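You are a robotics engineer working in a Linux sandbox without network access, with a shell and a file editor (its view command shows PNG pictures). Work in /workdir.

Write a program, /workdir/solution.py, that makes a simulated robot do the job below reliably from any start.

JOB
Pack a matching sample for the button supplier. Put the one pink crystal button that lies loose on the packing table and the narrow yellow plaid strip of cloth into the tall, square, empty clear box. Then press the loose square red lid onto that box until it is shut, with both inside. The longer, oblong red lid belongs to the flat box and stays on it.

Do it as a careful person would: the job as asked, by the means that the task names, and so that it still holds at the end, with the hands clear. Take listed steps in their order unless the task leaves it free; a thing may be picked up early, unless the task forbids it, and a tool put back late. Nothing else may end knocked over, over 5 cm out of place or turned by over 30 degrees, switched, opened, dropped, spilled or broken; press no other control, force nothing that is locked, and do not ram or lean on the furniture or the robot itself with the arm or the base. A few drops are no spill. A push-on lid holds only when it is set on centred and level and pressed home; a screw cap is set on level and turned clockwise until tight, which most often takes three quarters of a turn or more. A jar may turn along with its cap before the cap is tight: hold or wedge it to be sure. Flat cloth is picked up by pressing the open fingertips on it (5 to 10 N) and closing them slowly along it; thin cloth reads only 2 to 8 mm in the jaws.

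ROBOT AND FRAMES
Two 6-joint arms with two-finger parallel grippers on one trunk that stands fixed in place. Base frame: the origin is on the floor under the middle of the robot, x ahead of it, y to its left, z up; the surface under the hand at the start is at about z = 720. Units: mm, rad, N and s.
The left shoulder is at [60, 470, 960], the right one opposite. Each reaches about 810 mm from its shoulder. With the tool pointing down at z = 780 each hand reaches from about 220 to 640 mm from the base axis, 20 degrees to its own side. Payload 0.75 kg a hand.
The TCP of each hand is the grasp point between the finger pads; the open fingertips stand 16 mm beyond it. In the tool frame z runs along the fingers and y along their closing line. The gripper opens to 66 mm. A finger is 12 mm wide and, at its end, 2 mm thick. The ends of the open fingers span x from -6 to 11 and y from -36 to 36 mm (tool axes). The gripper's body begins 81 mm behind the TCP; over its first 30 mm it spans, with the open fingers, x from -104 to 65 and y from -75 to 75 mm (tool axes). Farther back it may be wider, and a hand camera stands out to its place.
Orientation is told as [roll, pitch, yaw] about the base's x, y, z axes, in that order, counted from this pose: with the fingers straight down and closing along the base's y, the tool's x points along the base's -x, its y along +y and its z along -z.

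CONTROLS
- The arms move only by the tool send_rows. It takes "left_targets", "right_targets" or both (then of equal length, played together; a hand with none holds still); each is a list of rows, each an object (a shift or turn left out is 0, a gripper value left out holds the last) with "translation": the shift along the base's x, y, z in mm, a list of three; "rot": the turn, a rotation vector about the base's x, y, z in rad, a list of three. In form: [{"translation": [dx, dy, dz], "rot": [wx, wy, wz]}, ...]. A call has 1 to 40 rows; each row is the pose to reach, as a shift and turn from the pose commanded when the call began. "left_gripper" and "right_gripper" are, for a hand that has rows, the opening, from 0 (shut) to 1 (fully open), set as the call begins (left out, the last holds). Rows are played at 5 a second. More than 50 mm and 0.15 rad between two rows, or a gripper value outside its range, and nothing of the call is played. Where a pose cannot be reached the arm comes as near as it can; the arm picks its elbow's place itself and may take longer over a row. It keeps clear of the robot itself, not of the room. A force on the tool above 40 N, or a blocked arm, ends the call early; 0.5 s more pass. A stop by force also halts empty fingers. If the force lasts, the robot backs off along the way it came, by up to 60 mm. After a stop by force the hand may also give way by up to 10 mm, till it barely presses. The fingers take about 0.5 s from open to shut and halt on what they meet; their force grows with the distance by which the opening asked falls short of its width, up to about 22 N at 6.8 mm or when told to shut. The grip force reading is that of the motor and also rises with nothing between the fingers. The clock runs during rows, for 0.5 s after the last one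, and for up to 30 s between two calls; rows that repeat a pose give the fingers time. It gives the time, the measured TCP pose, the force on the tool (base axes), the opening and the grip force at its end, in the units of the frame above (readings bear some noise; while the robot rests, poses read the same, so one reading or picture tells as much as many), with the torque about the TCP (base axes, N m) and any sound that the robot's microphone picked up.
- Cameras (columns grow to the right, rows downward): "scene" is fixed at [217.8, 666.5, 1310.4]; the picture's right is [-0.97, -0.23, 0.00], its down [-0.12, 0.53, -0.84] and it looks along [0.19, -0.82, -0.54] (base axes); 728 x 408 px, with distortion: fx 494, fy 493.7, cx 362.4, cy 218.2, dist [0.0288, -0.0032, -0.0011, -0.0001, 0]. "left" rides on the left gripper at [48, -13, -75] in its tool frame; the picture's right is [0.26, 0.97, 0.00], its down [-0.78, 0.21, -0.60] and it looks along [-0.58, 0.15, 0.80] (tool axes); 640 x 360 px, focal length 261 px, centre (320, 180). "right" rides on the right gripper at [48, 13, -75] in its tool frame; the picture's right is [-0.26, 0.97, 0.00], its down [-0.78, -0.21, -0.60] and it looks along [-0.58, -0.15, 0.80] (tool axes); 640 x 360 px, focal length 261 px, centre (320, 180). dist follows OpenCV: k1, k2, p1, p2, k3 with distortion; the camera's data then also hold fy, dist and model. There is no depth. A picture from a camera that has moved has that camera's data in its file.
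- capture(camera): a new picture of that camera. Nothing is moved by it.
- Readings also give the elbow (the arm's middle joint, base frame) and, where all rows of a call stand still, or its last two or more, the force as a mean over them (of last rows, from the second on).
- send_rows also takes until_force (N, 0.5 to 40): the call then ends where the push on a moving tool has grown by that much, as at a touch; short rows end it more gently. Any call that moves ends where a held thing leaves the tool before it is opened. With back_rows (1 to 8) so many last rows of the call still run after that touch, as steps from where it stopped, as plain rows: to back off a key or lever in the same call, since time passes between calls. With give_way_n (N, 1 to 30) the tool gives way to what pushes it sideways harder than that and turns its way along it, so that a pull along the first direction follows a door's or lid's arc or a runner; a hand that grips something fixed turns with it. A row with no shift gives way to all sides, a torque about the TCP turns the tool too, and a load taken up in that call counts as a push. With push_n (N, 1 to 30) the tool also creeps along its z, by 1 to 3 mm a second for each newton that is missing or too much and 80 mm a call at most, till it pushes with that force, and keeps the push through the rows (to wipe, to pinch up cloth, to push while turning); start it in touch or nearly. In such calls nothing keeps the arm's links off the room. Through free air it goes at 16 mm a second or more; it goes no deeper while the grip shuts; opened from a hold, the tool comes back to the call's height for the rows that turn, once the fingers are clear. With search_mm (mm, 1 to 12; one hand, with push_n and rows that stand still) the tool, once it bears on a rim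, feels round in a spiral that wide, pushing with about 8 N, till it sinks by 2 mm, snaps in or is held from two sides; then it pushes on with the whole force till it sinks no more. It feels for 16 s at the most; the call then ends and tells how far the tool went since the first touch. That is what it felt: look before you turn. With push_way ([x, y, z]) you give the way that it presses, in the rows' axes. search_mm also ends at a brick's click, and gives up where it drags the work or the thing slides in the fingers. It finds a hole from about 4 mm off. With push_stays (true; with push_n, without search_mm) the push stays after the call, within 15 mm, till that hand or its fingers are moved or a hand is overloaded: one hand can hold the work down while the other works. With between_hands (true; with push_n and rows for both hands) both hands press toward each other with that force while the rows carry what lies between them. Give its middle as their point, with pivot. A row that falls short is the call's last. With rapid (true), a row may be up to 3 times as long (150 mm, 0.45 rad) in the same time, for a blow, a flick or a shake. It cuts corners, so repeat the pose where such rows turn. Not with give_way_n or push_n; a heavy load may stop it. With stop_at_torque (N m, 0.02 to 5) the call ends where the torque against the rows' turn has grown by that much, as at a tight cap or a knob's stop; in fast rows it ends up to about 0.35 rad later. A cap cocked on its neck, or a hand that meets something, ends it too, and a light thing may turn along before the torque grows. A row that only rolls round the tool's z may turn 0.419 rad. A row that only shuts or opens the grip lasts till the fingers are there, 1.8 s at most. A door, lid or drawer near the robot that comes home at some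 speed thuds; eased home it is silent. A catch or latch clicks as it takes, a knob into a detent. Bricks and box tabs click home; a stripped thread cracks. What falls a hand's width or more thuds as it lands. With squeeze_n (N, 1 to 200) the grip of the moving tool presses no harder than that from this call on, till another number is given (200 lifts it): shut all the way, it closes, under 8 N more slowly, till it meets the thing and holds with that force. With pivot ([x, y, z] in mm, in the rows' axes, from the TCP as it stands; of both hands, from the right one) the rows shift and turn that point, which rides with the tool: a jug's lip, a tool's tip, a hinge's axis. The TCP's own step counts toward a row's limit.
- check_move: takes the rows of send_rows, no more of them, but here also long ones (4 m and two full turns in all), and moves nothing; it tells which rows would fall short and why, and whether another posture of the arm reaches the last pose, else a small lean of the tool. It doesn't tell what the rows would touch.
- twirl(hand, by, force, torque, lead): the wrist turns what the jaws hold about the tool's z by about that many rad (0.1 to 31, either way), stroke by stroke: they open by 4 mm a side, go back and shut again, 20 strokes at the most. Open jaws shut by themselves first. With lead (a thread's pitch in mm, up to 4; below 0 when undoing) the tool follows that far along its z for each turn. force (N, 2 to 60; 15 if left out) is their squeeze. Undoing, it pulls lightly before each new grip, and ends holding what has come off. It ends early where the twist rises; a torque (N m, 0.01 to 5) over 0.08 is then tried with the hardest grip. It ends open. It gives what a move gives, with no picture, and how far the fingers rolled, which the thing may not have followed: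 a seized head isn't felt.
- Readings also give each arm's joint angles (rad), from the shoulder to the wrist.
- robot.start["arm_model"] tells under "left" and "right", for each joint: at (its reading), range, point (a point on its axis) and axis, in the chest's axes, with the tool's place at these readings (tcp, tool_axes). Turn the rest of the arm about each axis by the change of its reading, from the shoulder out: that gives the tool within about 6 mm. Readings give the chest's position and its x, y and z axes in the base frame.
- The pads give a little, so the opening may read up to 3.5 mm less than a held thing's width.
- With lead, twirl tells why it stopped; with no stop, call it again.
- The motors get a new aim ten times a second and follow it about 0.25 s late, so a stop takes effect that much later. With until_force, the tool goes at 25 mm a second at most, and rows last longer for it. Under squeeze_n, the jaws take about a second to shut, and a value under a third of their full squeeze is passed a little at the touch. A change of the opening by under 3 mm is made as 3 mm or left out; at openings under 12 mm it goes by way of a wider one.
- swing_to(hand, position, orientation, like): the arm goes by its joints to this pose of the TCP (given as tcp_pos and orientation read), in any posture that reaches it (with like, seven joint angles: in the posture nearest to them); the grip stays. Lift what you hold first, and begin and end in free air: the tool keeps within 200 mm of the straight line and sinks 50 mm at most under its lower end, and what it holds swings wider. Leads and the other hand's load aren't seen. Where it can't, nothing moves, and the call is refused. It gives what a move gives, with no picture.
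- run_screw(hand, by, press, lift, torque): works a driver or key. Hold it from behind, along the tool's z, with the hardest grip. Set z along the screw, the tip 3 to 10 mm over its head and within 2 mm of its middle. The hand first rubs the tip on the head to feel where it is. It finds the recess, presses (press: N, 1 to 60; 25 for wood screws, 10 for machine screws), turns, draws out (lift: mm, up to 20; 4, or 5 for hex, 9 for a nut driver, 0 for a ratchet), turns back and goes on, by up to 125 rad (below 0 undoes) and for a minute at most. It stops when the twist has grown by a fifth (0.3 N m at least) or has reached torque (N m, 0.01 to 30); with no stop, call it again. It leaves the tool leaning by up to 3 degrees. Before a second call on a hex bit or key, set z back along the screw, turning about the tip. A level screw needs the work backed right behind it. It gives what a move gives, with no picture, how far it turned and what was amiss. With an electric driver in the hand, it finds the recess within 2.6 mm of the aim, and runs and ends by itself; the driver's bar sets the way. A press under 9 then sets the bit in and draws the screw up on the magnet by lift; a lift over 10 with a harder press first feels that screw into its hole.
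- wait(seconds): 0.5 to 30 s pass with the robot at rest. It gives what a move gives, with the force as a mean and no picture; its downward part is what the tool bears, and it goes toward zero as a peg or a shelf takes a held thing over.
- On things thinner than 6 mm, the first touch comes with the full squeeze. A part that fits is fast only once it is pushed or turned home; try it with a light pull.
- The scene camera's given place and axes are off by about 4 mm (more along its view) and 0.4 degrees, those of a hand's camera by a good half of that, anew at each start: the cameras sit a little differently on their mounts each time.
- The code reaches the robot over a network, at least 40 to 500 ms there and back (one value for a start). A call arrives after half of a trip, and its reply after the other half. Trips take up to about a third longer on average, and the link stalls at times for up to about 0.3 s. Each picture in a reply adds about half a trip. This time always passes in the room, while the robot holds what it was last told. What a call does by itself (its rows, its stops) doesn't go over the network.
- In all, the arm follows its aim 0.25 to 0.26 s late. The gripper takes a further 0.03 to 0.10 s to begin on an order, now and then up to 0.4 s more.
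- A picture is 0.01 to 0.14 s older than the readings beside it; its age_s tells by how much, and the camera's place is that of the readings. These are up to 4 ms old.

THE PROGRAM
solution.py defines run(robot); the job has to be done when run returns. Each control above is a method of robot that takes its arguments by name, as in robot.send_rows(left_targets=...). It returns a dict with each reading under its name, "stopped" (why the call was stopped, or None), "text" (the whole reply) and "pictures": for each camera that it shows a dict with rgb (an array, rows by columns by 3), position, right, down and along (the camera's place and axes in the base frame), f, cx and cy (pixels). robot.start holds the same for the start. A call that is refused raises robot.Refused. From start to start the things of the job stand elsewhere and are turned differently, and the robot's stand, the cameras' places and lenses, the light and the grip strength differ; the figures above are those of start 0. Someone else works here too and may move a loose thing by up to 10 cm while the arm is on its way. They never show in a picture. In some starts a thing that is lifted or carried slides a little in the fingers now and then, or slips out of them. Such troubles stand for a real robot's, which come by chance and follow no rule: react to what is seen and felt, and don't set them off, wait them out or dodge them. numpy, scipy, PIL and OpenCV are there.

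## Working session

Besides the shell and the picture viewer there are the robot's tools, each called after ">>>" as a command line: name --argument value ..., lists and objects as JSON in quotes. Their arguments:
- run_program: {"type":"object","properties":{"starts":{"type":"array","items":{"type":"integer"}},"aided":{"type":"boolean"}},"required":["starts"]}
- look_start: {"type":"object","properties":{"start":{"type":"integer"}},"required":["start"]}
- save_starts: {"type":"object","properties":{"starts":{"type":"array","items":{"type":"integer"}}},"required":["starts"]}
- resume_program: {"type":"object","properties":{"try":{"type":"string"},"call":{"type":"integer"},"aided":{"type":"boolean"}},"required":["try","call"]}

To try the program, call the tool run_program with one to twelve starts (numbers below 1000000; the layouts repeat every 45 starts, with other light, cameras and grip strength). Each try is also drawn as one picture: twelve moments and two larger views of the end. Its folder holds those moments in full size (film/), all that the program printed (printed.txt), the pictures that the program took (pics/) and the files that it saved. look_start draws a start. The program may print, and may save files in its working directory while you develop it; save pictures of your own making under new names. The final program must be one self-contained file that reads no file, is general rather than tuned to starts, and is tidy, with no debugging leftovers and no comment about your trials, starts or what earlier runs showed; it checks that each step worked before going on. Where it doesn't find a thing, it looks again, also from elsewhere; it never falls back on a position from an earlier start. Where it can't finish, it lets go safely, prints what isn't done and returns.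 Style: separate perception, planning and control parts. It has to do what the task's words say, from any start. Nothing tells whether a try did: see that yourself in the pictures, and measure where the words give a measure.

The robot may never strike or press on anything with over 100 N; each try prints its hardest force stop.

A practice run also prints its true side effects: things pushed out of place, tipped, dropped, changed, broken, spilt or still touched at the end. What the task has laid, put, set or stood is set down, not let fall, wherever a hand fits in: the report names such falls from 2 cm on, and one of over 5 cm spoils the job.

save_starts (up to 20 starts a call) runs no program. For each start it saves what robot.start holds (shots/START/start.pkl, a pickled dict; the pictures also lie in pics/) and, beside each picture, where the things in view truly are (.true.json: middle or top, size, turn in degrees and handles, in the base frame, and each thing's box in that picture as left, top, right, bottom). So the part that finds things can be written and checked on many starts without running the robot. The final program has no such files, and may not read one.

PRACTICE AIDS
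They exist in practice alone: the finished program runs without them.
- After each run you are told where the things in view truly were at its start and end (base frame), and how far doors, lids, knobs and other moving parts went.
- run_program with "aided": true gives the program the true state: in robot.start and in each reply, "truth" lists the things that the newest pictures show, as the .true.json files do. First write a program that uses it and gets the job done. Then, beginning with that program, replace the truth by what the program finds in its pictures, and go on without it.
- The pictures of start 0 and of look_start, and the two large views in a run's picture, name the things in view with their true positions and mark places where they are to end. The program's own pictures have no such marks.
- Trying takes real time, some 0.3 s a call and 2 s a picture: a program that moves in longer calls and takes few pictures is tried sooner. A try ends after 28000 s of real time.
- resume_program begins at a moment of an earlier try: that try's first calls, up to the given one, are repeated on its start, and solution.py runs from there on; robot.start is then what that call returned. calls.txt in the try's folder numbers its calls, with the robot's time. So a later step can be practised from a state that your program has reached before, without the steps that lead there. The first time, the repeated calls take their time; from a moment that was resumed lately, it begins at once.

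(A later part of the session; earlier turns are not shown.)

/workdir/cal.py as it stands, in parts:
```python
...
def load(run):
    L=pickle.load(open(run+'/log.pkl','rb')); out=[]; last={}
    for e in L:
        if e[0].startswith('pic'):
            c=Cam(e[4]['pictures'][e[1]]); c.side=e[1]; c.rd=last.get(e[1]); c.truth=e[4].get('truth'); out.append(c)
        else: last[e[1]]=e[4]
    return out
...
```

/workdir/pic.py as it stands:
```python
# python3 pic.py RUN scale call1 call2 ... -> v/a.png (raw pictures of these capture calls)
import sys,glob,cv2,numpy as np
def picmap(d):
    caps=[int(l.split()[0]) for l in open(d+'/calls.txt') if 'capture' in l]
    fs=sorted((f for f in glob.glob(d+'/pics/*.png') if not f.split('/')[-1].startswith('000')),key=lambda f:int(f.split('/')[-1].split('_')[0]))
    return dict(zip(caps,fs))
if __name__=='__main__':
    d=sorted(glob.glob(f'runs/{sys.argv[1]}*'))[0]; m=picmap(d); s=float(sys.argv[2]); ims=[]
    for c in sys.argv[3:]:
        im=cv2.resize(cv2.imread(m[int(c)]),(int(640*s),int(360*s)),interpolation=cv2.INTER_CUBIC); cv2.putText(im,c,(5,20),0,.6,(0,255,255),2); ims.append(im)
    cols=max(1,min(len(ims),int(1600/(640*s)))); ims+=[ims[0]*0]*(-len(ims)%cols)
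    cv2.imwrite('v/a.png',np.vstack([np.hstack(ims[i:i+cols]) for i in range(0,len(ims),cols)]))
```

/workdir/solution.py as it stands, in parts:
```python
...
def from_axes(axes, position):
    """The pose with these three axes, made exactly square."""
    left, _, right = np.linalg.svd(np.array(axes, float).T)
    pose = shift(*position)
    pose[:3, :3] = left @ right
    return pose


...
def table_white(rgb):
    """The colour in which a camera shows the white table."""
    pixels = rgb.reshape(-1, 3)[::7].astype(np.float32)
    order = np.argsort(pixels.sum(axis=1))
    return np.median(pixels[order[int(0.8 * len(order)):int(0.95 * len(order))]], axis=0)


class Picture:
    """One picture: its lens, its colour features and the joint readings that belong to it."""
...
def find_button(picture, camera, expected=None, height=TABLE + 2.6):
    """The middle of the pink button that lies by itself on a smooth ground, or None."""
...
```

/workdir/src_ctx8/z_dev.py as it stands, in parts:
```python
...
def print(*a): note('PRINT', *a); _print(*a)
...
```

>>> run_program --starts '[357,370,383,396,409,422,435,448,461,474,487,500]'

```text
start 357: the program ran to its end; ended at 370 s after 238 calls; force stops 0; side effects: none; picture: runs/050_start357/film.png
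truly, at the start (base frame, mm): crystal button middle [397.0, 164.0, 723.0], turned 58.0 degrees; tall lidded box middle [411.0, 29.0, 766.0], turned -16.0 degrees; plaid strip middle [476.0, 197.0, 721.0], its own corners [[433.0, 223.0, 721.0], [466.0, 154.0, 724.0], [501.0, 168.0, 721.0], [495.0, 204.0, 721.0]], 100% lying open; lid middle [447.0, -180.0, 791.0], turned -90.0 degrees; lid middle [490.0, -170.0, 779.0], turned 0.0 degrees; flat button box middle [490.0, -170.0, 750.0], turned 0.0 degrees; lilac crystal button middle [603.0, 187.0, 723.0], turned -6.0 degrees; lilac crystal button middle [616.0, 180.0, 723.0], turned 4.0 degrees; lilac crystal button middle [617.0, 196.0, 723.0], turned -76.0 degrees; lilac crystal button middle [628.0, 168.0, 723.0], turned 86.0 degrees; small zip bag middle [634.0, 187.0, 724.0], its own corners [[582.0, 196.0, 725.0], [606.0, 142.0, 725.0], [687.0, 177.0, 722.0], [662.0, 232.0, 721.0]], 100% lying open; lilac crystal button middle [636.0, 187.0, 723.0], turned -86.0 degrees; lilac crystal button middle [645.0, 175.0, 723.0], turned -28.0 degrees; square tub middle [640.0, -330.0, 754.0], turned -90.0 degrees; narrow zip bag of seven lilac buttons middle [554.0, 388.0, 735.0], its own corners [[507.0, 411.0, 730.0], [510.0, 359.0, 729.0], [603.0, 364.0, 738.0], [599.0, 417.0, 739.0]], 100% lying open; narrow zip bag of lilac buttons and one blue middle [558.0, 388.0, 727.0], its own corners [[606.0, 364.0, 729.0], [603.0, 417.0, 729.0], [510.0, 412.0, 726.0], [513.0, 359.0, 725.0]], 100% lying open
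truly, at the end (base frame, mm): tall lidded box middle [415.0, 24.0, 766.0], turned -16.0 degrees; plaid strip middle [401.0, 18.0, 730.0], its own corners [[404.0, 4.0, 725.0], [400.0, -20.0, 727.0], [424.0, 10.0, 727.0], [405.0, 31.0, 744.0]], 100% lying open; lilac crystal button middle [524.0, 399.0, 728.0], turned 55.0 degrees; lilac crystal button middle [525.0, 384.0, 728.0], turned 84.0 degrees; crystal button middle [523.0, 434.0, 727.0], turned -24.0 degrees; crystal button middle [524.0, 449.0, 727.0], turned -37.0 degrees; lilac crystal button middle [534.0, 374.0, 729.0], turned 42.0 degrees; lilac crystal button middle [522.0, 484.0, 728.0], turned -72.0 degrees; lilac crystal button middle [538.0, 400.0, 730.0], turned 84.0 degrees; lilac crystal button middle [539.0, 387.0, 729.0], turned -66.0 degrees; crystal button middle [541.0, 434.0, 727.0], turned 5.0 degrees; crystal button middle [538.0, 451.0, 727.0], turned -80.0 degrees; lilac crystal button middle [548.0, 376.0, 732.0], turned -13.0 degrees; lilac crystal button middle [549.0, 444.0, 733.0], turned -33.0 degrees; lilac crystal button middle [551.0, 430.0, 733.0], turned -53.0 degrees; narrow zip bag of eight lilac buttons middle [550.0, 442.0, 734.0], its own corners [[597.0, 418.0, 728.0], [594.0, 471.0, 729.0], [502.0, 466.0, 738.0], [505.0, 413.0, 737.0]], 100% lying open
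Trying again: the right hand was stopped: stopped in row 7 (right hand): the held thing left the tool; the commanded pose is now the measured one.
Trying again: the lid is not in the fingers.
Done: the box is packed and shut.

start 370: the program ran to its end; ended at 398 s after 245 calls; force stops 0; side effects: none; picture: runs/050_start370/film.png
truly, at the start (base frame, mm): crystal button middle [339.0, 354.0, 723.0], turned -159.0 degrees; tall lidded box middle [372.0, 72.0, 766.0], turned 99.0 degrees; plaid strip middle [426.0, 297.0, 721.0], its own corners [[383.0, 323.0, 721.0], [416.0, 254.0, 724.0], [451.0, 268.0, 721.0], [445.0, 304.0, 721.0]], 100% lying open; lid middle [397.0, -80.0, 791.0], turned -90.0 degrees; lid middle [440.0, -70.0, 779.0], turned 0.0 degrees; flat button box middle [440.0, -70.0, 750.0], turned 0.0 degrees; lilac crystal button middle [552.0, 287.0, 723.0], turned -6.0 degrees; lilac crystal button middle [564.0, 262.0, 723.0], turned 26.0 degrees; lilac crystal button middle [566.0, 280.0, 723.0], turned 5.0 degrees; lilac crystal button middle [567.0, 297.0, 723.0], turned -76.0 degrees; lilac crystal button middle [578.0, 268.0, 723.0], turned 86.0 degrees; small zip bag middle [584.0, 287.0, 724.0], its own corners [[532.0, 296.0, 725.0], [556.0, 242.0, 725.0], [637.0, 278.0, 722.0], [612.0, 332.0, 721.0]], 100% lying open; lilac crystal button middle [581.0, 301.0, 723.0], turned -36.0 degrees; lilac crystal button middle [586.0, 287.0, 723.0], turned -86.0 degrees; lilac crystal button middle [595.0, 275.0, 723.0], turned -28.0 degrees; lilac crystal button middle [484.0, 474.0, 729.0], turned 42.0 degrees
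truly, at the end (base frame, mm): lilac crystal button middle [475.0, 484.0, 728.0], turned 84.0 degrees; lilac crystal button middle [484.0, 474.0, 729.0], turned 42.0 degrees; lilac crystal button middle [474.0, 499.0, 728.0], turned 55.0 degrees; lilac crystal button middle [498.0, 476.0, 732.0], turned -13.0 degrees; lilac crystal button middle [489.0, 487.0, 729.0], turned -66.0 degrees; lilac crystal button middle [488.0, 500.0, 730.0], turned 84.0 degrees; narrow zip bag of seven lilac buttons middle [504.0, 488.0, 735.0], its own corners [[457.0, 511.0, 730.0], [460.0, 459.0, 729.0], [553.0, 464.0, 738.0], [549.0, 517.0, 739.0]], 100% lying open; lilac crystal button middle [501.0, 495.0, 732.0], turned -43.0 degrees; crystal button middle [473.0, 534.0, 727.0], turned -24.0 degrees; lilac crystal button middle [507.0, 482.0, 727.0], turned -59.0 degrees; narrow zip bag of lilac buttons and one blue middle [508.0, 488.0, 727.0], its own corners [[556.0, 464.0, 729.0], [553.0, 517.0, 729.0], [460.0, 512.0, 726.0], [463.0, 459.0, 725.0]], 100% lying open; crystal button middle [474.0, 549.0, 727.0], turned -37.0 degrees; lilac crystal button middle [501.0, 530.0, 733.0], turned -53.0 degrees; crystal button middle [509.0, 502.0, 727.0], turned 48.0 degrees; crystal button middle [491.0, 534.0, 727.0], turned 5.0 degrees; lilac crystal button middle [521.0, 479.0, 727.0], turned 77.0 degrees
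Trying again: the right hand was stopped: stopped in row 12 (right hand): the held thing left the tool; the commanded pose is now the measured one.
Trying again: the fingers missed the box's edge.
Done: the box is packed and shut.

start 383: the program ran to its end; ended at 316 s after 184 calls; force stops 0; side effects: none; picture: runs/050_start383/film.png
truly, at the start (base frame, mm): crystal button middle [398.0, 230.0, 723.0], turned -18.0 degrees; tall lidded box middle [434.0, 4.0, 766.0], turned -132.0 degrees; plaid strip middle [476.0, 197.0, 721.0], its own corners [[433.0, 223.0, 721.0], [466.0, 154.0, 724.0], [501.0, 168.0, 721.0], [495.0, 204.0, 721.0]], 100% lying open; lid middle [447.0, -180.0, 791.0], turned -90.0 degrees; lid middle [490.0, -170.0, 779.0], turned 0.0 degrees; flat button box middle [490.0, -170.0, 750.0], turned 0.0 degrees; lilac crystal button middle [603.0, 187.0, 723.0], turned -6.0 degrees; lilac crystal button middle [614.0, 161.0, 723.0], turned 26.0 degrees; lilac crystal button middle [616.0, 180.0, 723.0], turned 4.0 degrees; lilac crystal button middle [617.0, 196.0, 723.0], turned -76.0 degrees; lilac crystal button middle [628.0, 168.0, 723.0], turned 86.0 degrees; small zip bag middle [634.0, 187.0, 724.0], its own corners [[582.0, 196.0, 725.0], [606.0, 142.0, 725.0], [687.0, 177.0, 722.0], [662.0, 232.0, 721.0]], 100% lying open; lilac crystal button middle [631.0, 201.0, 723.0], turned -36.0 degrees; lilac crystal button middle [636.0, 187.0, 723.0], turned -86.0 degrees; lilac crystal button middle [645.0, 175.0, 723.0], turned -28.0 degrees
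truly, at the end (base frame, mm): tall lidded box middle [441.0, 1.0, 766.0], turned -132.0 degrees; plaid strip middle [432.0, -6.0, 727.0], its own corners [[390.0, 6.0, 725.0], [418.0, -41.0, 728.0], [454.0, -28.0, 725.0], [452.0, 5.0, 733.0]], 100% lying open; lid middle [490.0, -172.0, 779.0], turned 1.0 degrees; flat button box middle [490.0, -172.0, 750.0], turned 1.0 degrees; narrow zip bag middle [631.0, 325.0, 722.0], its own corners [[591.0, 355.0, 721.0], [587.0, 300.0, 722.0], [667.0, 295.0, 723.0], [671.0, 350.0, 721.0]], 100% lying open; square tub middle [640.0, -330.0, 754.0], turned -90.0 degrees
Trying again: the left hand was stopped: stopped in row 4 (left hand): the held thing left the tool; the commanded pose is now the measured one.
Done: the box is packed and shut.

start 396: the program ran to its end; ended at 343 s after 215 calls; force stops 0; side effects: none; picture: runs/050_start396/film.png
truly, at the start (base frame, mm): crystal button middle [208.0, 107.0, 723.0], turned -152.0 degrees; tall lidded box middle [524.0, 92.0, 766.0], turned -68.0 degrees; plaid strip middle [426.0, 247.0, 721.0], its own corners [[383.0, 273.0, 721.0], [416.0, 204.0, 724.0], [451.0, 218.0, 721.0], [445.0, 254.0, 721.0]], 100% lying open; lid middle [397.0, -130.0, 791.0], turned -90.0 degrees; lid middle [440.0, -120.0, 779.0], turned 0.0 degrees; flat button box middle [440.0, -120.0, 750.0], turned 0.0 degrees; square tub middle [590.0, -280.0, 754.0], turned -90.0 degrees
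truly, at the end (base frame, mm): tall lidded box middle [528.0, 85.0, 766.0], turned -69.0 degrees; lilac crystal button middle [475.0, 434.0, 728.0], turned 84.0 degrees; lilac crystal button middle [474.0, 449.0, 728.0], turned 55.0 degrees; lilac crystal button middle [484.0, 424.0, 729.0], turned 42.0 degrees; lilac crystal button middle [489.0, 437.0, 729.0], turned -66.0 degrees; crystal button middle [473.0, 484.0, 727.0], turned -24.0 degrees; lilac crystal button middle [488.0, 450.0, 730.0], turned 84.0 degrees; lilac crystal button middle [498.0, 426.0, 732.0], turned -13.0 degrees; narrow zip bag of seven lilac buttons middle [504.0, 438.0, 735.0], its own corners [[457.0, 461.0, 730.0], [460.0, 409.0, 729.0], [553.0, 414.0, 738.0], [549.0, 467.0, 739.0]], 100% lying open; crystal button middle [474.0, 499.0, 727.0], turned -37.0 degrees; lilac crystal button middle [501.0, 445.0, 732.0], turned -43.0 degrees; lilac crystal button middle [501.0, 480.0, 733.0], turned -53.0 degrees; crystal button middle [491.0, 484.0, 727.0], turned 5.0 degrees; narrow zip bag of eight lilac buttons middle [500.0, 492.0, 734.0], its own corners [[547.0, 468.0, 728.0], [544.0, 521.0, 729.0], [452.0, 516.0, 738.0], [455.0, 463.0, 737.0]], 100% lying open; lilac crystal button middle [507.0, 432.0, 727.0], turned -59.0 degrees; lilac crystal button middle [499.0, 494.0, 733.0], turned -33.0 degrees
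Trying again: the box is no longer where it was.
Done: the box is packed and shut.

start 409: the program ran to its end; ended at 313 s after 181 calls; force stops 0; side effects: none; picture: runs/050_start409/film.png
truly, at the start (base frame, mm): crystal button middle [377.0, 161.0, 723.0], turned 41.0 degrees; tall lidded box middle [524.0, 120.0, 766.0], turned -178.0 degrees; plaid strip middle [426.0, 247.0, 721.0], its own corners [[383.0, 273.0, 721.0], [416.0, 204.0, 724.0], [451.0, 218.0, 721.0], [445.0, 254.0, 721.0]], 100% lying open; lid middle [397.0, -130.0, 791.0], turned -90.0 degrees; lid middle [440.0, -120.0, 779.0], turned 0.0 degrees; lilac crystal button middle [553.0, 237.0, 723.0], turned -6.0 degrees; flat button box middle [440.0, -120.0, 750.0], turned 0.0 degrees; lilac crystal button middle [564.0, 211.0, 723.0], turned 26.0 degrees; lilac crystal button middle [566.0, 230.0, 723.0], turned 4.0 degrees; lilac crystal button middle [567.0, 246.0, 723.0], turned -76.0 degrees; lilac crystal button middle [578.0, 218.0, 723.0], turned 86.0 degrees; small zip bag middle [584.0, 237.0, 724.0], its own corners [[532.0, 246.0, 725.0], [556.0, 192.0, 725.0], [637.0, 227.0, 722.0], [612.0, 282.0, 721.0]], 100% lying open; lilac crystal button middle [581.0, 251.0, 723.0], turned -36.0 degrees; lilac crystal button middle [586.0, 237.0, 723.0], turned -86.0 degrees; lilac crystal button middle [595.0, 225.0, 723.0], turned -28.0 degrees; lilac crystal button middle [484.0, 424.0, 729.0], turned 42.0 degrees
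truly, at the end (base frame, mm): tall lidded box middle [535.0, 117.0, 766.0], turned -178.0 degrees; lilac crystal button middle [475.0, 434.0, 728.0], turned 84.0 degrees; lilac crystal button middle [474.0, 449.0, 728.0], turned 55.0 degrees; lilac crystal button middle [484.0, 424.0, 729.0], turned 42.0 degrees; lilac crystal button middle [489.0, 437.0, 729.0], turned -66.0 degrees; lilac crystal button middle [488.0, 450.0, 730.0], turned 84.0 degrees; crystal button middle [473.0, 484.0, 727.0], turned -24.0 degrees; lilac crystal button middle [498.0, 426.0, 732.0], turned -13.0 degrees; narrow zip bag of seven lilac buttons middle [504.0, 438.0, 735.0], its own corners [[457.0, 461.0, 730.0], [460.0, 409.0, 729.0], [553.0, 414.0, 738.0], [549.0, 467.0, 739.0]], 100% lying open; crystal button middle [474.0, 499.0, 727.0], turned -37.0 degrees; lilac crystal button middle [501.0, 445.0, 732.0], turned -43.0 degrees; lilac crystal button middle [501.0, 480.0, 733.0], turned -53.0 degrees; crystal button middle [491.0, 484.0, 727.0], turned 5.0 degrees; lilac crystal button middle [507.0, 432.0, 727.0], turned -59.0 degrees; narrow zip bag of eight lilac buttons middle [500.0, 492.0, 734.0], its own corners [[547.0, 468.0, 728.0], [544.0, 521.0, 729.0], [452.0, 516.0, 738.0], [455.0, 463.0, 737.0]], 100% lying open; lilac crystal button middle [499.0, 494.0, 733.0], turned -33.0 degrees
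Done: the box is packed and shut.

start 422: the program ran to its end; ended at 376 s after 243 calls; force stops 0; side effects: none; picture: runs/050_start422/film.png
truly, at the start (base frame, mm): crystal button middle [454.0, 170.0, 723.0], turned 90.0 degrees; tall lidded box middle [561.0, 40.0, 766.0], turned -178.0 degrees; plaid strip middle [426.0, 247.0, 721.0], its own corners [[383.0, 273.0, 721.0], [416.0, 204.0, 724.0], [451.0, 218.0, 721.0], [445.0, 254.0, 721.0]], 100% lying open; lid middle [397.0, -130.0, 791.0], turned -90.0 degrees; lid middle [440.0, -120.0, 779.0], turned 0.0 degrees; flat button box middle [440.0, -120.0, 750.0], turned 0.0 degrees; lilac crystal button middle [564.0, 211.0, 723.0], turned 26.0 degrees; lilac crystal button middle [553.0, 237.0, 723.0], turned -6.0 degrees; lilac crystal button middle [566.0, 230.0, 723.0], turned 4.0 degrees; lilac crystal button middle [578.0, 218.0, 723.0], turned 86.0 degrees; lilac crystal button middle [567.0, 246.0, 723.0], turned -76.0 degrees; small zip bag middle [584.0, 237.0, 724.0], its own corners [[532.0, 246.0, 725.0], [556.0, 192.0, 725.0], [637.0, 227.0, 722.0], [612.0, 282.0, 721.0]], 100% lying open; lilac crystal button middle [586.0, 237.0, 723.0], turned -86.0 degrees; lilac crystal button middle [581.0, 251.0, 723.0], turned -36.0 degrees; lilac crystal button middle [595.0, 225.0, 723.0], turned -28.0 degrees; square tub middle [590.0, -280.0, 754.0], turned -90.0 degrees
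truly, at the end (base frame, mm): tall lidded box middle [551.0, 40.0, 766.0], turned -178.0 degrees; plaid strip middle [543.0, 37.0, 726.0], its own corners [[507.0, 61.0, 725.0], [517.0, 10.0, 727.0], [556.0, 9.0, 725.0], [567.0, 40.0, 729.0]], 100% lying open; oblong tub middle [502.0, 492.0, 745.0], turned -87.0 degrees; lid middle [439.0, -121.0, 779.0], turned 1.0 degrees; flat button box middle [439.0, -121.0, 750.0], turned 1.0 degrees; square tub middle [590.0, -280.0, 754.0], turned -90.0 degrees; lilac crystal button middle [553.0, 237.0, 723.0], turned -6.0 degrees; lilac crystal button middle [567.0, 246.0, 723.0], turned -76.0 degrees; lilac crystal button middle [566.0, 230.0, 723.0], turned 4.0 degrees; lilac crystal button middle [581.0, 251.0, 723.0], turned -36.0 degrees; lilac crystal button middle [564.0, 211.0, 723.0], turned 26.0 degrees; small zip bag middle [584.0, 237.0, 724.0], its own corners [[532.0, 246.0, 725.0], [556.0, 192.0, 725.0], [637.0, 227.0, 722.0], [612.0, 282.0, 721.0]], 100% lying open; medium zip bag middle [625.0, 389.0, 721.0], its own corners [[587.0, 345.0, 720.0], [653.0, 339.0, 722.0], [662.0, 430.0, 720.0], [597.0, 437.0, 720.0]], 100% lying open
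Trying again: the right hand was stopped: stopped in row 6 (right hand): the held thing left the tool; the commanded pose is now the measured one.
Trying again: the fingers missed the box's edge.
Done: the box is packed and shut.

start 435: the program ran to its end; ended at 395 s after 213 calls; force stops 0; side effects: none; picture: runs/050_start435/film.png
truly, at the start (base frame, mm): crystal button middle [209.0, 87.0, 723.0], turned -146.0 degrees; tall lidded box middle [496.0, 101.0, 766.0], turned 61.0 degrees; plaid strip middle [426.0, 247.0, 721.0], its own corners [[383.0, 273.0, 721.0], [416.0, 204.0, 724.0], [451.0, 218.0, 721.0], [445.0, 254.0, 721.0]], 100% lying open; lid middle [397.0, -130.0, 791.0], turned -90.0 degrees; lid middle [440.0, -120.0, 779.0], turned 0.0 degrees; flat button box middle [440.0, -120.0, 750.0], turned 0.0 degrees; lilac crystal button middle [552.0, 237.0, 723.0], turned -6.0 degrees; lilac crystal button middle [564.0, 212.0, 723.0], turned 26.0 degrees; lilac crystal button middle [566.0, 230.0, 723.0], turned 5.0 degrees; lilac crystal button middle [567.0, 247.0, 723.0], turned -76.0 degrees; lilac crystal button middle [578.0, 218.0, 723.0], turned 86.0 degrees; small zip bag middle [584.0, 237.0, 724.0], its own corners [[532.0, 246.0, 725.0], [556.0, 192.0, 725.0], [637.0, 228.0, 722.0], [612.0, 282.0, 721.0]], 100% lying open; lilac crystal button middle [586.0, 237.0, 723.0], turned -86.0 degrees; lilac crystal button middle [581.0, 251.0, 723.0], turned -36.0 degrees; lilac crystal button middle [595.0, 225.0, 723.0], turned -28.0 degrees; square tub middle [590.0, -280.0, 754.0], turned -90.0 degrees
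truly, at the end (base frame, mm): tall lidded box middle [505.0, 98.0, 766.0], turned 61.0 degrees; lilac crystal button middle [475.0, 434.0, 728.0], turned 84.0 degrees; lilac crystal button middle [474.0, 449.0, 728.0], turned 55.0 degrees; lilac crystal button middle [484.0, 424.0, 729.0], turned 42.0 degrees; crystal button middle [473.0, 484.0, 727.0], turned -24.0 degrees; lilac crystal button middle [489.0, 437.0, 729.0], turned -66.0 degrees; lilac crystal button middle [488.0, 450.0, 730.0], turned 84.0 degrees; lilac crystal button middle [498.0, 426.0, 732.0], turned -13.0 degrees; crystal button middle [474.0, 499.0, 727.0], turned -37.0 degrees; narrow zip bag of seven lilac buttons middle [504.0, 438.0, 735.0], its own corners [[457.0, 461.0, 730.0], [460.0, 409.0, 729.0], [553.0, 414.0, 738.0], [549.0, 467.0, 739.0]], 100% lying open; lilac crystal button middle [501.0, 445.0, 732.0], turned -43.0 degrees; crystal button middle [491.0, 484.0, 727.0], turned 5.0 degrees; lilac crystal button middle [501.0, 480.0, 733.0], turned -53.0 degrees; lilac crystal button middle [507.0, 432.0, 727.0], turned -59.0 degrees; narrow zip bag of eight lilac buttons middle [500.0, 492.0, 734.0], its own corners [[547.0, 468.0, 728.0], [544.0, 521.0, 729.0], [452.0, 516.0, 738.0], [455.0, 463.0, 737.0]], 100% lying open; lilac crystal button middle [499.0, 494.0, 733.0], turned -33.0 degrees
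Done: the box is packed and shut.

start 448: the program ran to its end; ended at 326 s after 184 calls; force stops 0; side effects: none; picture: runs/050_start448/film.png
truly, at the start (base frame, mm): crystal button middle [284.0, 166.0, 723.0], turned -10.0 degrees; tall lidded box middle [546.0, 66.0, 766.0], turned -8.0 degrees; plaid strip middle [476.0, 247.0, 721.0], its own corners [[433.0, 273.0, 721.0], [466.0, 204.0, 724.0], [501.0, 218.0, 721.0], [495.0, 254.0, 721.0]], 100% lying open; lid middle [447.0, -130.0, 791.0], turned -90.0 degrees; lid middle [490.0, -120.0, 779.0], turned 0.0 degrees; flat button box middle [490.0, -120.0, 750.0], turned 0.0 degrees; lilac crystal button middle [602.0, 237.0, 723.0], turned -6.0 degrees; lilac crystal button middle [614.0, 212.0, 723.0], turned 26.0 degrees; lilac crystal button middle [616.0, 230.0, 723.0], turned 5.0 degrees; lilac crystal button middle [617.0, 247.0, 723.0], turned -76.0 degrees; lilac crystal button middle [628.0, 218.0, 723.0], turned 86.0 degrees; small zip bag middle [634.0, 237.0, 724.0], its own corners [[582.0, 246.0, 725.0], [606.0, 192.0, 725.0], [687.0, 228.0, 722.0], [662.0, 282.0, 721.0]], 100% lying open; lilac crystal button middle [631.0, 251.0, 723.0], turned -36.0 degrees; lilac crystal button middle [636.0, 237.0, 723.0], turned -86.0 degrees; lilac crystal button middle [645.0, 225.0, 723.0], turned -28.0 degrees; lilac crystal button middle [534.0, 424.0, 729.0], turned 42.0 degrees
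truly, at the end (base frame, mm): tall lidded box middle [543.0, 63.0, 766.0], turned -7.0 degrees; plaid strip middle [538.0, 55.0, 729.0], its own corners [[517.0, 50.0, 725.0], [507.0, 36.0, 726.0], [545.0, 31.0, 725.0], [560.0, 61.0, 729.0]], 100% lying open; lilac crystal button middle [525.0, 434.0, 728.0], turned 84.0 degrees; lilac crystal button middle [524.0, 449.0, 728.0], turned 55.0 degrees; lilac crystal button middle [534.0, 424.0, 729.0], turned 42.0 degrees; crystal button middle [523.0, 484.0, 727.0], turned -24.0 degrees; lilac crystal button middle [539.0, 437.0, 729.0], turned -66.0 degrees; lilac crystal button middle [538.0, 450.0, 730.0], turned 84.0 degrees; crystal button middle [524.0, 499.0, 727.0], turned -37.0 degrees; lilac crystal button middle [548.0, 426.0, 732.0], turned -13.0 degrees; narrow zip bag of seven lilac buttons middle [554.0, 438.0, 735.0], its own corners [[507.0, 461.0, 730.0], [510.0, 409.0, 729.0], [603.0, 414.0, 738.0], [599.0, 467.0, 739.0]], 100% lying open; lilac crystal button middle [551.0, 445.0, 732.0], turned -43.0 degrees; crystal button middle [541.0, 484.0, 727.0], turned 5.0 degrees; lilac crystal button middle [522.0, 534.0, 728.0], turned -72.0 degrees; lilac crystal button middle [551.0, 480.0, 733.0], turned -53.0 degrees; crystal button middle [538.0, 501.0, 727.0], turned -80.0 degrees
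Done: the box is packed and shut.

start 461: the program ran to its end; ended at 391 s after 210 calls; force stops 0; side effects: none; picture: runs/050_start461/film.png
truly, at the start (base frame, mm): crystal button middle [302.0, 30.0, 723.0], turned 128.0 degrees; tall lidded box middle [596.0, -19.0, 766.0], turned 78.0 degrees; plaid strip middle [476.0, 197.0, 721.0], its own corners [[433.0, 223.0, 721.0], [466.0, 154.0, 724.0], [501.0, 168.0, 721.0], [495.0, 204.0, 721.0]], 100% lying open; lid middle [447.0, -180.0, 791.0], turned -90.0 degrees; lid middle [490.0, -170.0, 779.0], turned 0.0 degrees; flat button box middle [490.0, -170.0, 750.0], turned 0.0 degrees; lilac crystal button middle [602.0, 187.0, 723.0], turned -6.0 degrees; lilac crystal button middle [614.0, 162.0, 723.0], turned 26.0 degrees; lilac crystal button middle [616.0, 180.0, 723.0], turned 5.0 degrees; lilac crystal button middle [617.0, 197.0, 723.0], turned -76.0 degrees; lilac crystal button middle [628.0, 168.0, 723.0], turned 86.0 degrees; small zip bag middle [634.0, 187.0, 724.0], its own corners [[582.0, 196.0, 725.0], [606.0, 142.0, 725.0], [687.0, 178.0, 722.0], [662.0, 232.0, 721.0]], 100% lying open; lilac crystal button middle [631.0, 201.0, 723.0], turned -36.0 degrees; lilac crystal button middle [636.0, 187.0, 723.0], turned -86.0 degrees; lilac crystal button middle [534.0, 374.0, 729.0], turned 42.0 degrees; lilac crystal button middle [645.0, 175.0, 723.0], turned -28.0 degrees
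truly, at the end (base frame, mm): lilac crystal button middle [524.0, 399.0, 728.0], turned 55.0 degrees; lilac crystal button middle [525.0, 384.0, 728.0], turned 84.0 degrees; crystal button middle [523.0, 434.0, 727.0], turned -24.0 degrees; crystal button middle [524.0, 449.0, 727.0], turned -37.0 degrees; lilac crystal button middle [534.0, 374.0, 729.0], turned 42.0 degrees; lilac crystal button middle [538.0, 400.0, 730.0], turned 84.0 degrees; lilac crystal button middle [539.0, 387.0, 729.0], turned -66.0 degrees; lilac crystal button middle [522.0, 484.0, 728.0], turned -72.0 degrees; lilac crystal button middle [548.0, 376.0, 732.0], turned -13.0 degrees; crystal button middle [541.0, 434.0, 727.0], turned 5.0 degrees; crystal button middle [538.0, 451.0, 727.0], turned -80.0 degrees; narrow zip bag of seven lilac buttons middle [554.0, 388.0, 735.0], its own corners [[507.0, 411.0, 730.0], [510.0, 359.0, 729.0], [603.0, 364.0, 738.0], [599.0, 417.0, 739.0]], 100% lying open; lilac crystal button middle [551.0, 395.0, 732.0], turned -43.0 degrees; lilac crystal button middle [551.0, 430.0, 733.0], turned -53.0 degrees; lilac crystal button middle [549.0, 444.0, 733.0], turned -33.0 degrees; narrow zip bag of eight lilac buttons middle [550.0, 442.0, 734.0], its own corners [[597.0, 418.0, 728.0], [594.0, 471.0, 729.0], [502.0, 466.0, 738.0], [505.0, 413.0, 737.0]], 100% lying open
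Done: the box is packed and shut.

start 474: the program ran to its end; ended at 389 s after 210 calls; force stops 0; side effects: none; picture: runs/050_start474/film.png
truly, at the start (base frame, mm): crystal button middle [287.0, 251.0, 723.0], turned -25.0 degrees; tall lidded box middle [490.0, 94.0, 766.0], turned -76.0 degrees; plaid strip middle [426.0, 247.0, 721.0], its own corners [[383.0, 273.0, 721.0], [416.0, 204.0, 724.0], [451.0, 218.0, 721.0], [445.0, 254.0, 721.0]], 100% lying open; lid middle [397.0, -130.0, 791.0], turned -90.0 degrees; lid middle [440.0, -120.0, 779.0], turned 0.0 degrees; flat button box middle [440.0, -120.0, 750.0], turned 0.0 degrees; square tub middle [590.0, -280.0, 754.0], turned -90.0 degrees; lilac crystal button middle [552.0, 237.0, 723.0], turned -6.0 degrees; lilac crystal button middle [564.0, 212.0, 723.0], turned 26.0 degrees; lilac crystal button middle [566.0, 230.0, 723.0], turned 5.0 degrees; lilac crystal button middle [567.0, 247.0, 723.0], turned -76.0 degrees; lilac crystal button middle [578.0, 218.0, 723.0], turned 86.0 degrees; small zip bag middle [584.0, 237.0, 724.0], its own corners [[532.0, 246.0, 725.0], [556.0, 192.0, 725.0], [637.0, 228.0, 722.0], [612.0, 282.0, 721.0]], 100% lying open; lilac crystal button middle [581.0, 251.0, 723.0], turned -36.0 degrees; lilac crystal button middle [586.0, 237.0, 723.0], turned -86.0 degrees; lilac crystal button middle [595.0, 225.0, 723.0], turned -28.0 degrees
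truly, at the end (base frame, mm): tall lidded box middle [496.0, 93.0, 766.0], turned -75.0 degrees; lilac crystal button middle [475.0, 434.0, 728.0], turned 84.0 degrees; lilac crystal button middle [474.0, 449.0, 728.0], turned 55.0 degrees; lilac crystal button middle [484.0, 424.0, 729.0], turned 42.0 degrees; lilac crystal button middle [489.0, 437.0, 729.0], turned -66.0 degrees; crystal button middle [473.0, 484.0, 727.0], turned -24.0 degrees; lilac crystal button middle [488.0, 450.0, 730.0], turned 84.0 degrees; lilac crystal button middle [498.0, 426.0, 732.0], turned -13.0 degrees; narrow zip bag of seven lilac buttons middle [504.0, 438.0, 735.0], its own corners [[457.0, 461.0, 730.0], [460.0, 409.0, 729.0], [553.0, 414.0, 738.0], [549.0, 467.0, 739.0]], 100% lying open; crystal button middle [474.0, 499.0, 727.0], turned -37.0 degrees; lilac crystal button middle [501.0, 445.0, 732.0], turned -43.0 degrees; crystal button middle [491.0, 484.0, 727.0], turned 5.0 degrees; lilac crystal button middle [501.0, 480.0, 733.0], turned -53.0 degrees; lilac crystal button middle [507.0, 432.0, 727.0], turned -59.0 degrees; narrow zip bag of eight lilac buttons middle [500.0, 492.0, 734.0], its own corners [[547.0, 468.0, 728.0], [544.0, 521.0, 729.0], [452.0, 516.0, 738.0], [455.0, 463.0, 737.0]], 100% lying open; lilac crystal button middle [499.0, 494.0, 733.0], turned -33.0 degrees
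Trying again: the left hand was stopped: stopped in row 15 (left hand): the held thing left the tool; the commanded pose is now the measured one.
Done: the box is packed and shut.

start 487: the program ran to its end; ended at 307 s after 177 calls; force stops 0; side effects: none; picture: runs/050_start487/film.png
truly, at the start (base frame, mm): crystal button middle [507.0, 239.0, 723.0], turned 141.0 degrees; tall lidded box middle [569.0, 83.0, 766.0], turned -120.0 degrees; plaid strip middle [478.0, 245.0, 721.0], its own corners [[435.0, 272.0, 721.0], [467.0, 202.0, 723.0], [503.0, 216.0, 723.0], [497.0, 253.0, 721.0]], 100% lying open; lid middle [447.0, -130.0, 791.0], turned -90.0 degrees; lid middle [490.0, -120.0, 779.0], turned 0.0 degrees; flat button box middle [490.0, -120.0, 750.0], turned 0.0 degrees; lilac crystal button middle [603.0, 237.0, 723.0], turned -6.0 degrees; lilac crystal button middle [614.0, 211.0, 723.0], turned 26.0 degrees; lilac crystal button middle [616.0, 230.0, 723.0], turned 4.0 degrees; lilac crystal button middle [617.0, 246.0, 723.0], turned -76.0 degrees; lilac crystal button middle [628.0, 218.0, 723.0], turned 86.0 degrees; small zip bag middle [634.0, 237.0, 724.0], its own corners [[582.0, 246.0, 725.0], [606.0, 192.0, 725.0], [687.0, 227.0, 722.0], [662.0, 282.0, 721.0]], 100% lying open; lilac crystal button middle [636.0, 237.0, 723.0], turned -86.0 degrees; lilac crystal button middle [631.0, 251.0, 723.0], turned -36.0 degrees; lilac crystal button middle [645.0, 225.0, 723.0], turned -28.0 degrees
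truly, at the end (base frame, mm): tall lidded box middle [567.0, 86.0, 766.0], turned -115.0 degrees; lilac crystal button middle [525.0, 434.0, 728.0], turned 84.0 degrees; lilac crystal button middle [524.0, 449.0, 728.0], turned 55.0 degrees; lilac crystal button middle [534.0, 424.0, 729.0], turned 42.0 degrees; crystal button middle [523.0, 484.0, 727.0], turned -24.0 degrees; lilac crystal button middle [539.0, 437.0, 729.0], turned -66.0 degrees; lilac crystal button middle [538.0, 450.0, 730.0], turned 84.0 degrees; crystal button middle [524.0, 499.0, 727.0], turned -37.0 degrees; lilac crystal button middle [548.0, 426.0, 732.0], turned -13.0 degrees; narrow zip bag of seven lilac buttons middle [554.0, 438.0, 735.0], its own corners [[507.0, 461.0, 730.0], [510.0, 409.0, 729.0], [603.0, 414.0, 738.0], [599.0, 467.0, 739.0]], 100% lying open; lilac crystal button middle [551.0, 445.0, 732.0], turned -43.0 degrees; crystal button middle [541.0, 484.0, 727.0], turned 5.0 degrees; lilac crystal button middle [522.0, 534.0, 728.0], turned -72.0 degrees; lilac crystal button middle [551.0, 480.0, 733.0], turned -53.0 degrees; crystal button middle [538.0, 501.0, 727.0], turned -80.0 degrees; narrow zip bag of eight lilac buttons middle [550.0, 492.0, 734.0], its own corners [[597.0, 468.0, 728.0], [594.0, 521.0, 729.0], [502.0, 516.0, 738.0], [505.0, 463.0, 737.0]], 100% lying open
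Trying again: the left hand was stopped: stopped in row 19 (left hand): the held thing left the tool; the commanded pose is now the measured one.
Done: the box is packed and shut.

start 500: the program ran to its end; ended at 319 s after 190 calls; force stops 0; side effects: none; picture: runs/050_start500/film.png
truly, at the start (base frame, mm): crystal button middle [473.0, 184.0, 723.0], turned 64.0 degrees; tall lidded box middle [580.0, 79.0, 766.0], turned 154.0 degrees; plaid strip middle [476.0, 297.0, 721.0], its own corners [[433.0, 323.0, 721.0], [466.0, 254.0, 724.0], [501.0, 268.0, 721.0], [495.0, 304.0, 721.0]], 100% lying open; lid middle [447.0, -80.0, 791.0], turned -90.0 degrees; lid middle [490.0, -70.0, 779.0], turned 0.0 degrees; flat button box middle [490.0, -70.0, 750.0], turned 0.0 degrees; square tub middle [640.0, -230.0, 754.0], turned -90.0 degrees
truly, at the end (base frame, mm): tall lidded box middle [576.0, 75.0, 766.0], turned 155.0 degrees; lilac crystal button middle [603.0, 287.0, 723.0], turned -6.0 degrees; narrow zip bag middle [631.0, 425.0, 722.0], its own corners [[591.0, 455.0, 721.0], [587.0, 400.0, 722.0], [667.0, 395.0, 723.0], [671.0, 450.0, 721.0]], 100% lying open; lilac crystal button middle [617.0, 296.0, 723.0], turned -76.0 degrees; lilac crystal button middle [616.0, 280.0, 723.0], turned 4.0 degrees
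Done: the box is packed and shut.
```

```bash
cd /workdir; python3 verify.py 050 2>&1 | tail -5; for s in 383 474 487; do echo "== $s"; python3 - <<E
from pic import picmap
d='runs/050_start$s'; m=picmap(d)
T={int(l.split()[0]):l.split()[1] for l in open(d+'/calls.txt')}
print(' '.join(f"{c}{m[c].split('_')[-1][0]}@{float(T[c]):.0f}" for c in sorted(m) if 44<c<165))
E
done
```

```text
== 383
45l@82 47l@84 49l@86 51l@89 53l@94 64l@113 67l@118 82r@138 84r@143 93l@158 95l@160 98l@165 112r@189 114r@194 122r@208 125l@215 128r@220 130l@224 132r@227 145l@244 147r@249 148l@249 154l@262 157r@270 164l@284
== 474
45l@88 47l@91 49l@93 51l@97 53l@100 64l@122 67l@127 81r@150 86l@162 89l@166 105r@191 107r@196 115r@210 118l@216 120l@220 123l@224 136r@245 138r@250 146r@266 149l@273 152r@279 154l@284 156r@287
== 487
45l@80 47l@82 49l@84 51l@86 53l@89 64l@110 67l@116 82r@137 87l@151 89l@154 92l@158 105r@181 107r@186 115r@200 118r@207 120r@209 122l@213 124r@216 138l@234 140r@239 141l@240 147l@252 150r@260 157l@274 159l@276 161l@279
```

View /workdir/v/a.png

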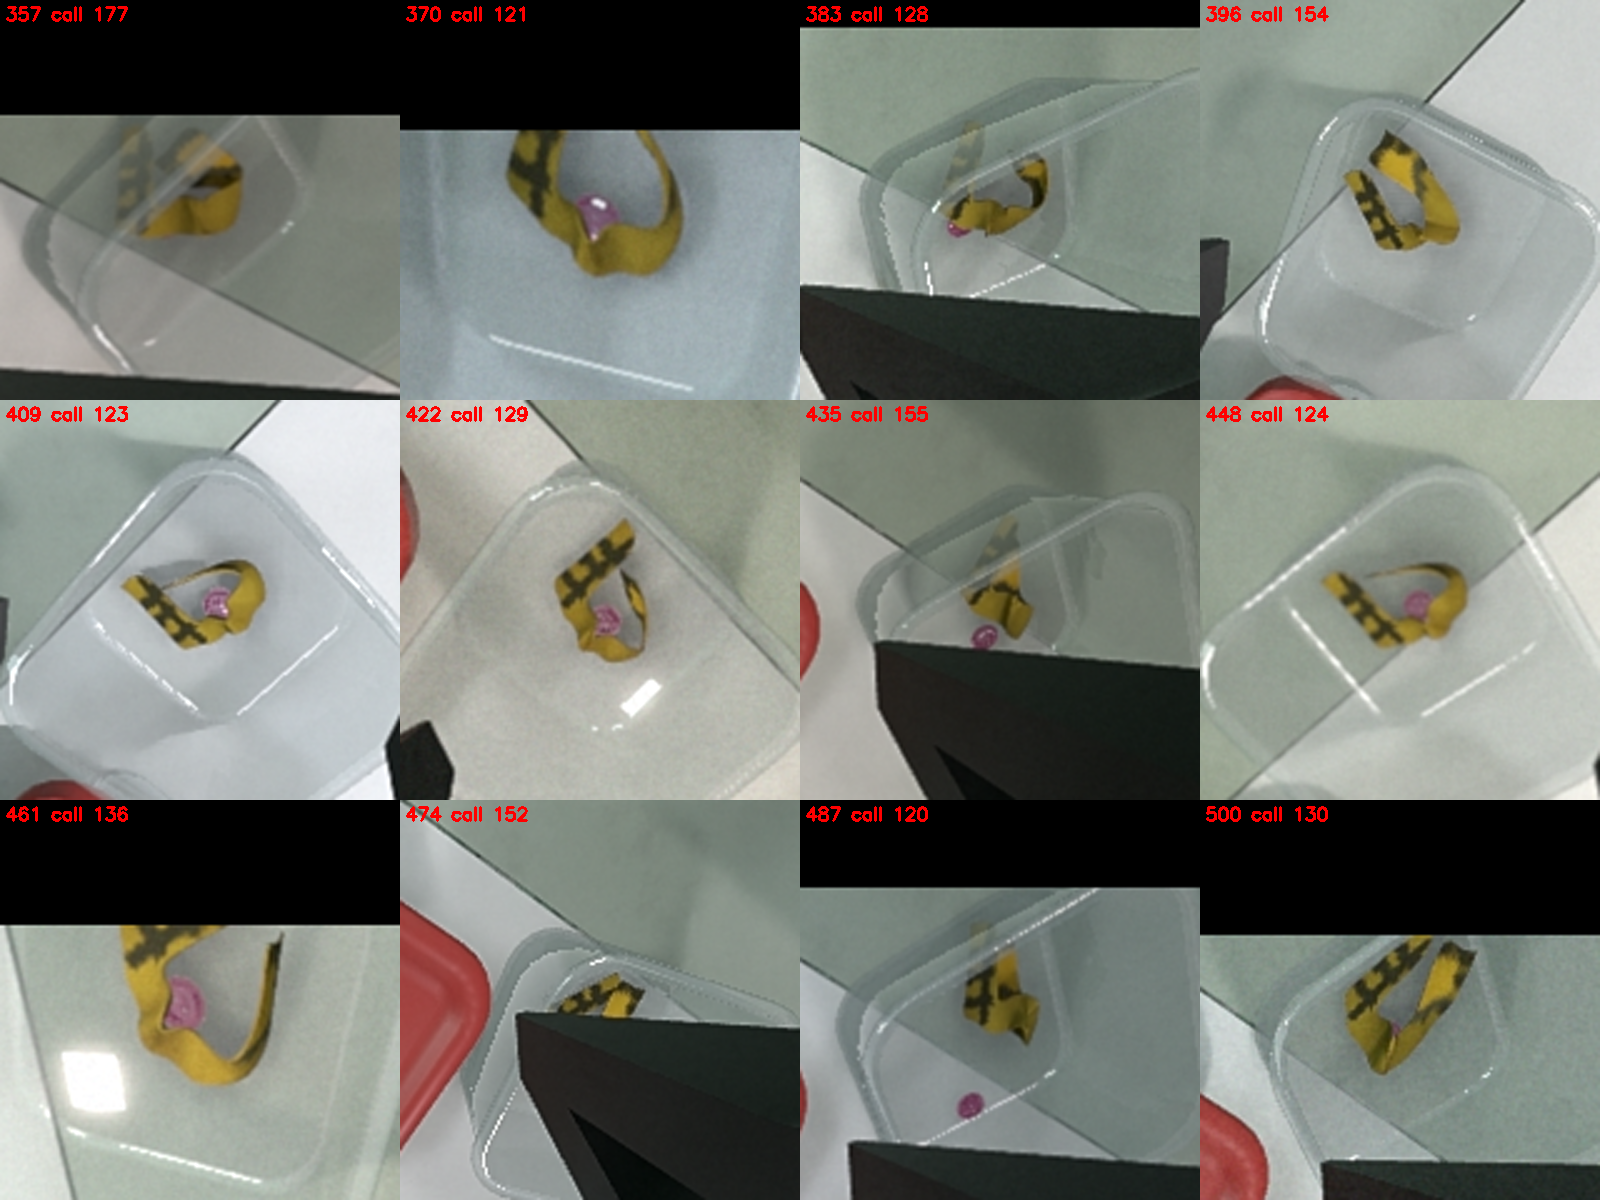

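View /workdir/v/b.png

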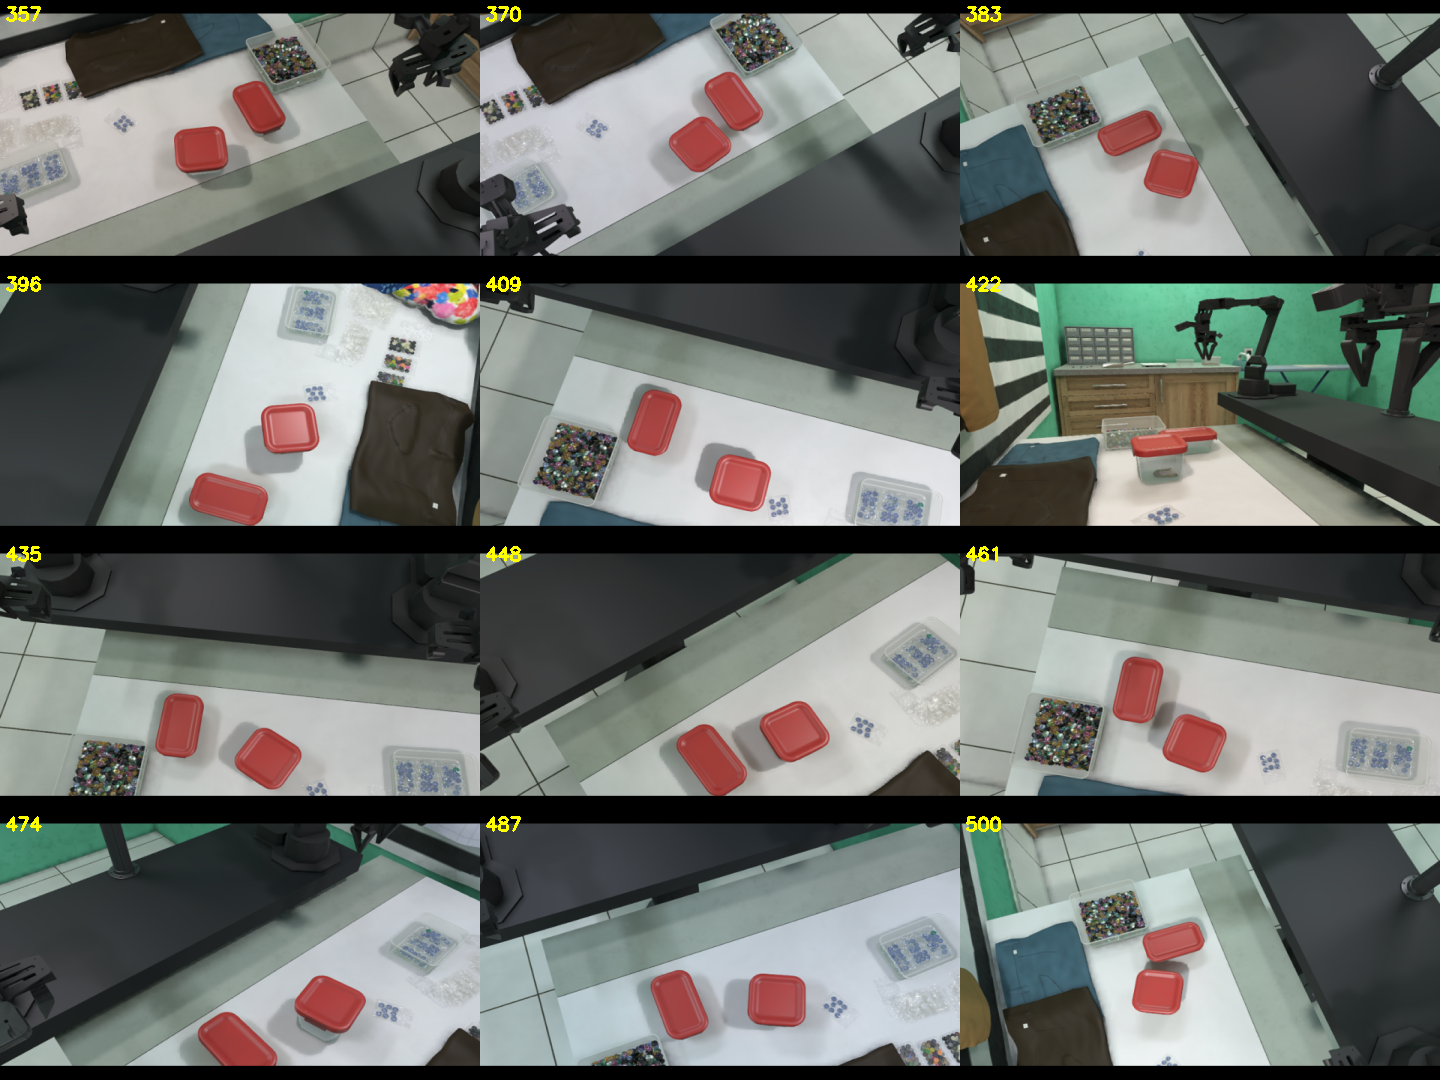

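```bash
cd /workdir; cat > t65.py <<'E'
import glob,collections
out=collections.defaultdict(list)
for d in sorted(glob.glob('runs/0*')):
    try: ev=open(d+'/events.txt').read()
    except Exception: continue
    if 'BTN' in ev or '== pick #' not in ev: continue
    what=None; s=''
    for l in ev.splitlines():
        if l.startswith('== pick #'): what=l.split()[-1][0]
        if l.startswith('== pick_lid'): what='L'
        if l.startswith('== slide_box'): what0=what; what=what
        if 'held thing left' in l and l.startswith('   !!'): s+=str(what)
    out[d[5:8]].append(d.split('start')[1]+(':'+s if s else ''))
for k,v in out.items(): print(k,*v)
E
python3 t65.py; python3 - <<'E'
from pic import picmap
import cv2,numpy as np,json,glob
import solution as S
ims=[]
for s in (357,396,474):
    d=f'runs/050_start{s}'; m=picmap(d); best=None
    for c in sorted(m):
        f=m[c]; cam=f.split('_')[-1][:-4]
        if cam=='scene': continue
        j=json.load(open(f[:-4]+'.json')); j['rgb']=cv2.imread(f)[...,::-1].copy()
        p=S.Picture(cam,j,None,S.table_white(cv2.imread(f'{d}/pics/000_{cam}.png')[...,::-1])); pose=S.from_axes([j['right'],j['down'],j['along']],j['position'])
        if S.find_button(p,pose) is not None and c<135: best=c
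    im=cv2.resize(cv2.imread(m[best]),(480,270),interpolation=cv2.INTER_AREA); cv2.putText(im,f'{s}:{best}',(5,20),0,.6,(0,0,255),2); ims.append(im)
cv2.imwrite('v/a.png',np.hstack(ims))
E
```

```text
020 13
021 0:b 1 11 13 37
022 0 1:L 11 37
023 16:L 29 30 38 39 41 43:L 6
025 11 2 30:b 39:L 7:L
031 10:LL 12 14 15 17 20
032 12 21 22 23 24 25
033 21 23 26 27 28 31 32 33
035 33 34 35 36 40:LLL 42 44
041 46 50 57:LLL 63 70 76 81:LL 88
044 121:L 126 47 48:LL 49 51 52 53 54 78 85 91
046 55:bb 56 58 59 60 61:L 62 64 65 66 67:L 68
049 266 331:b
```

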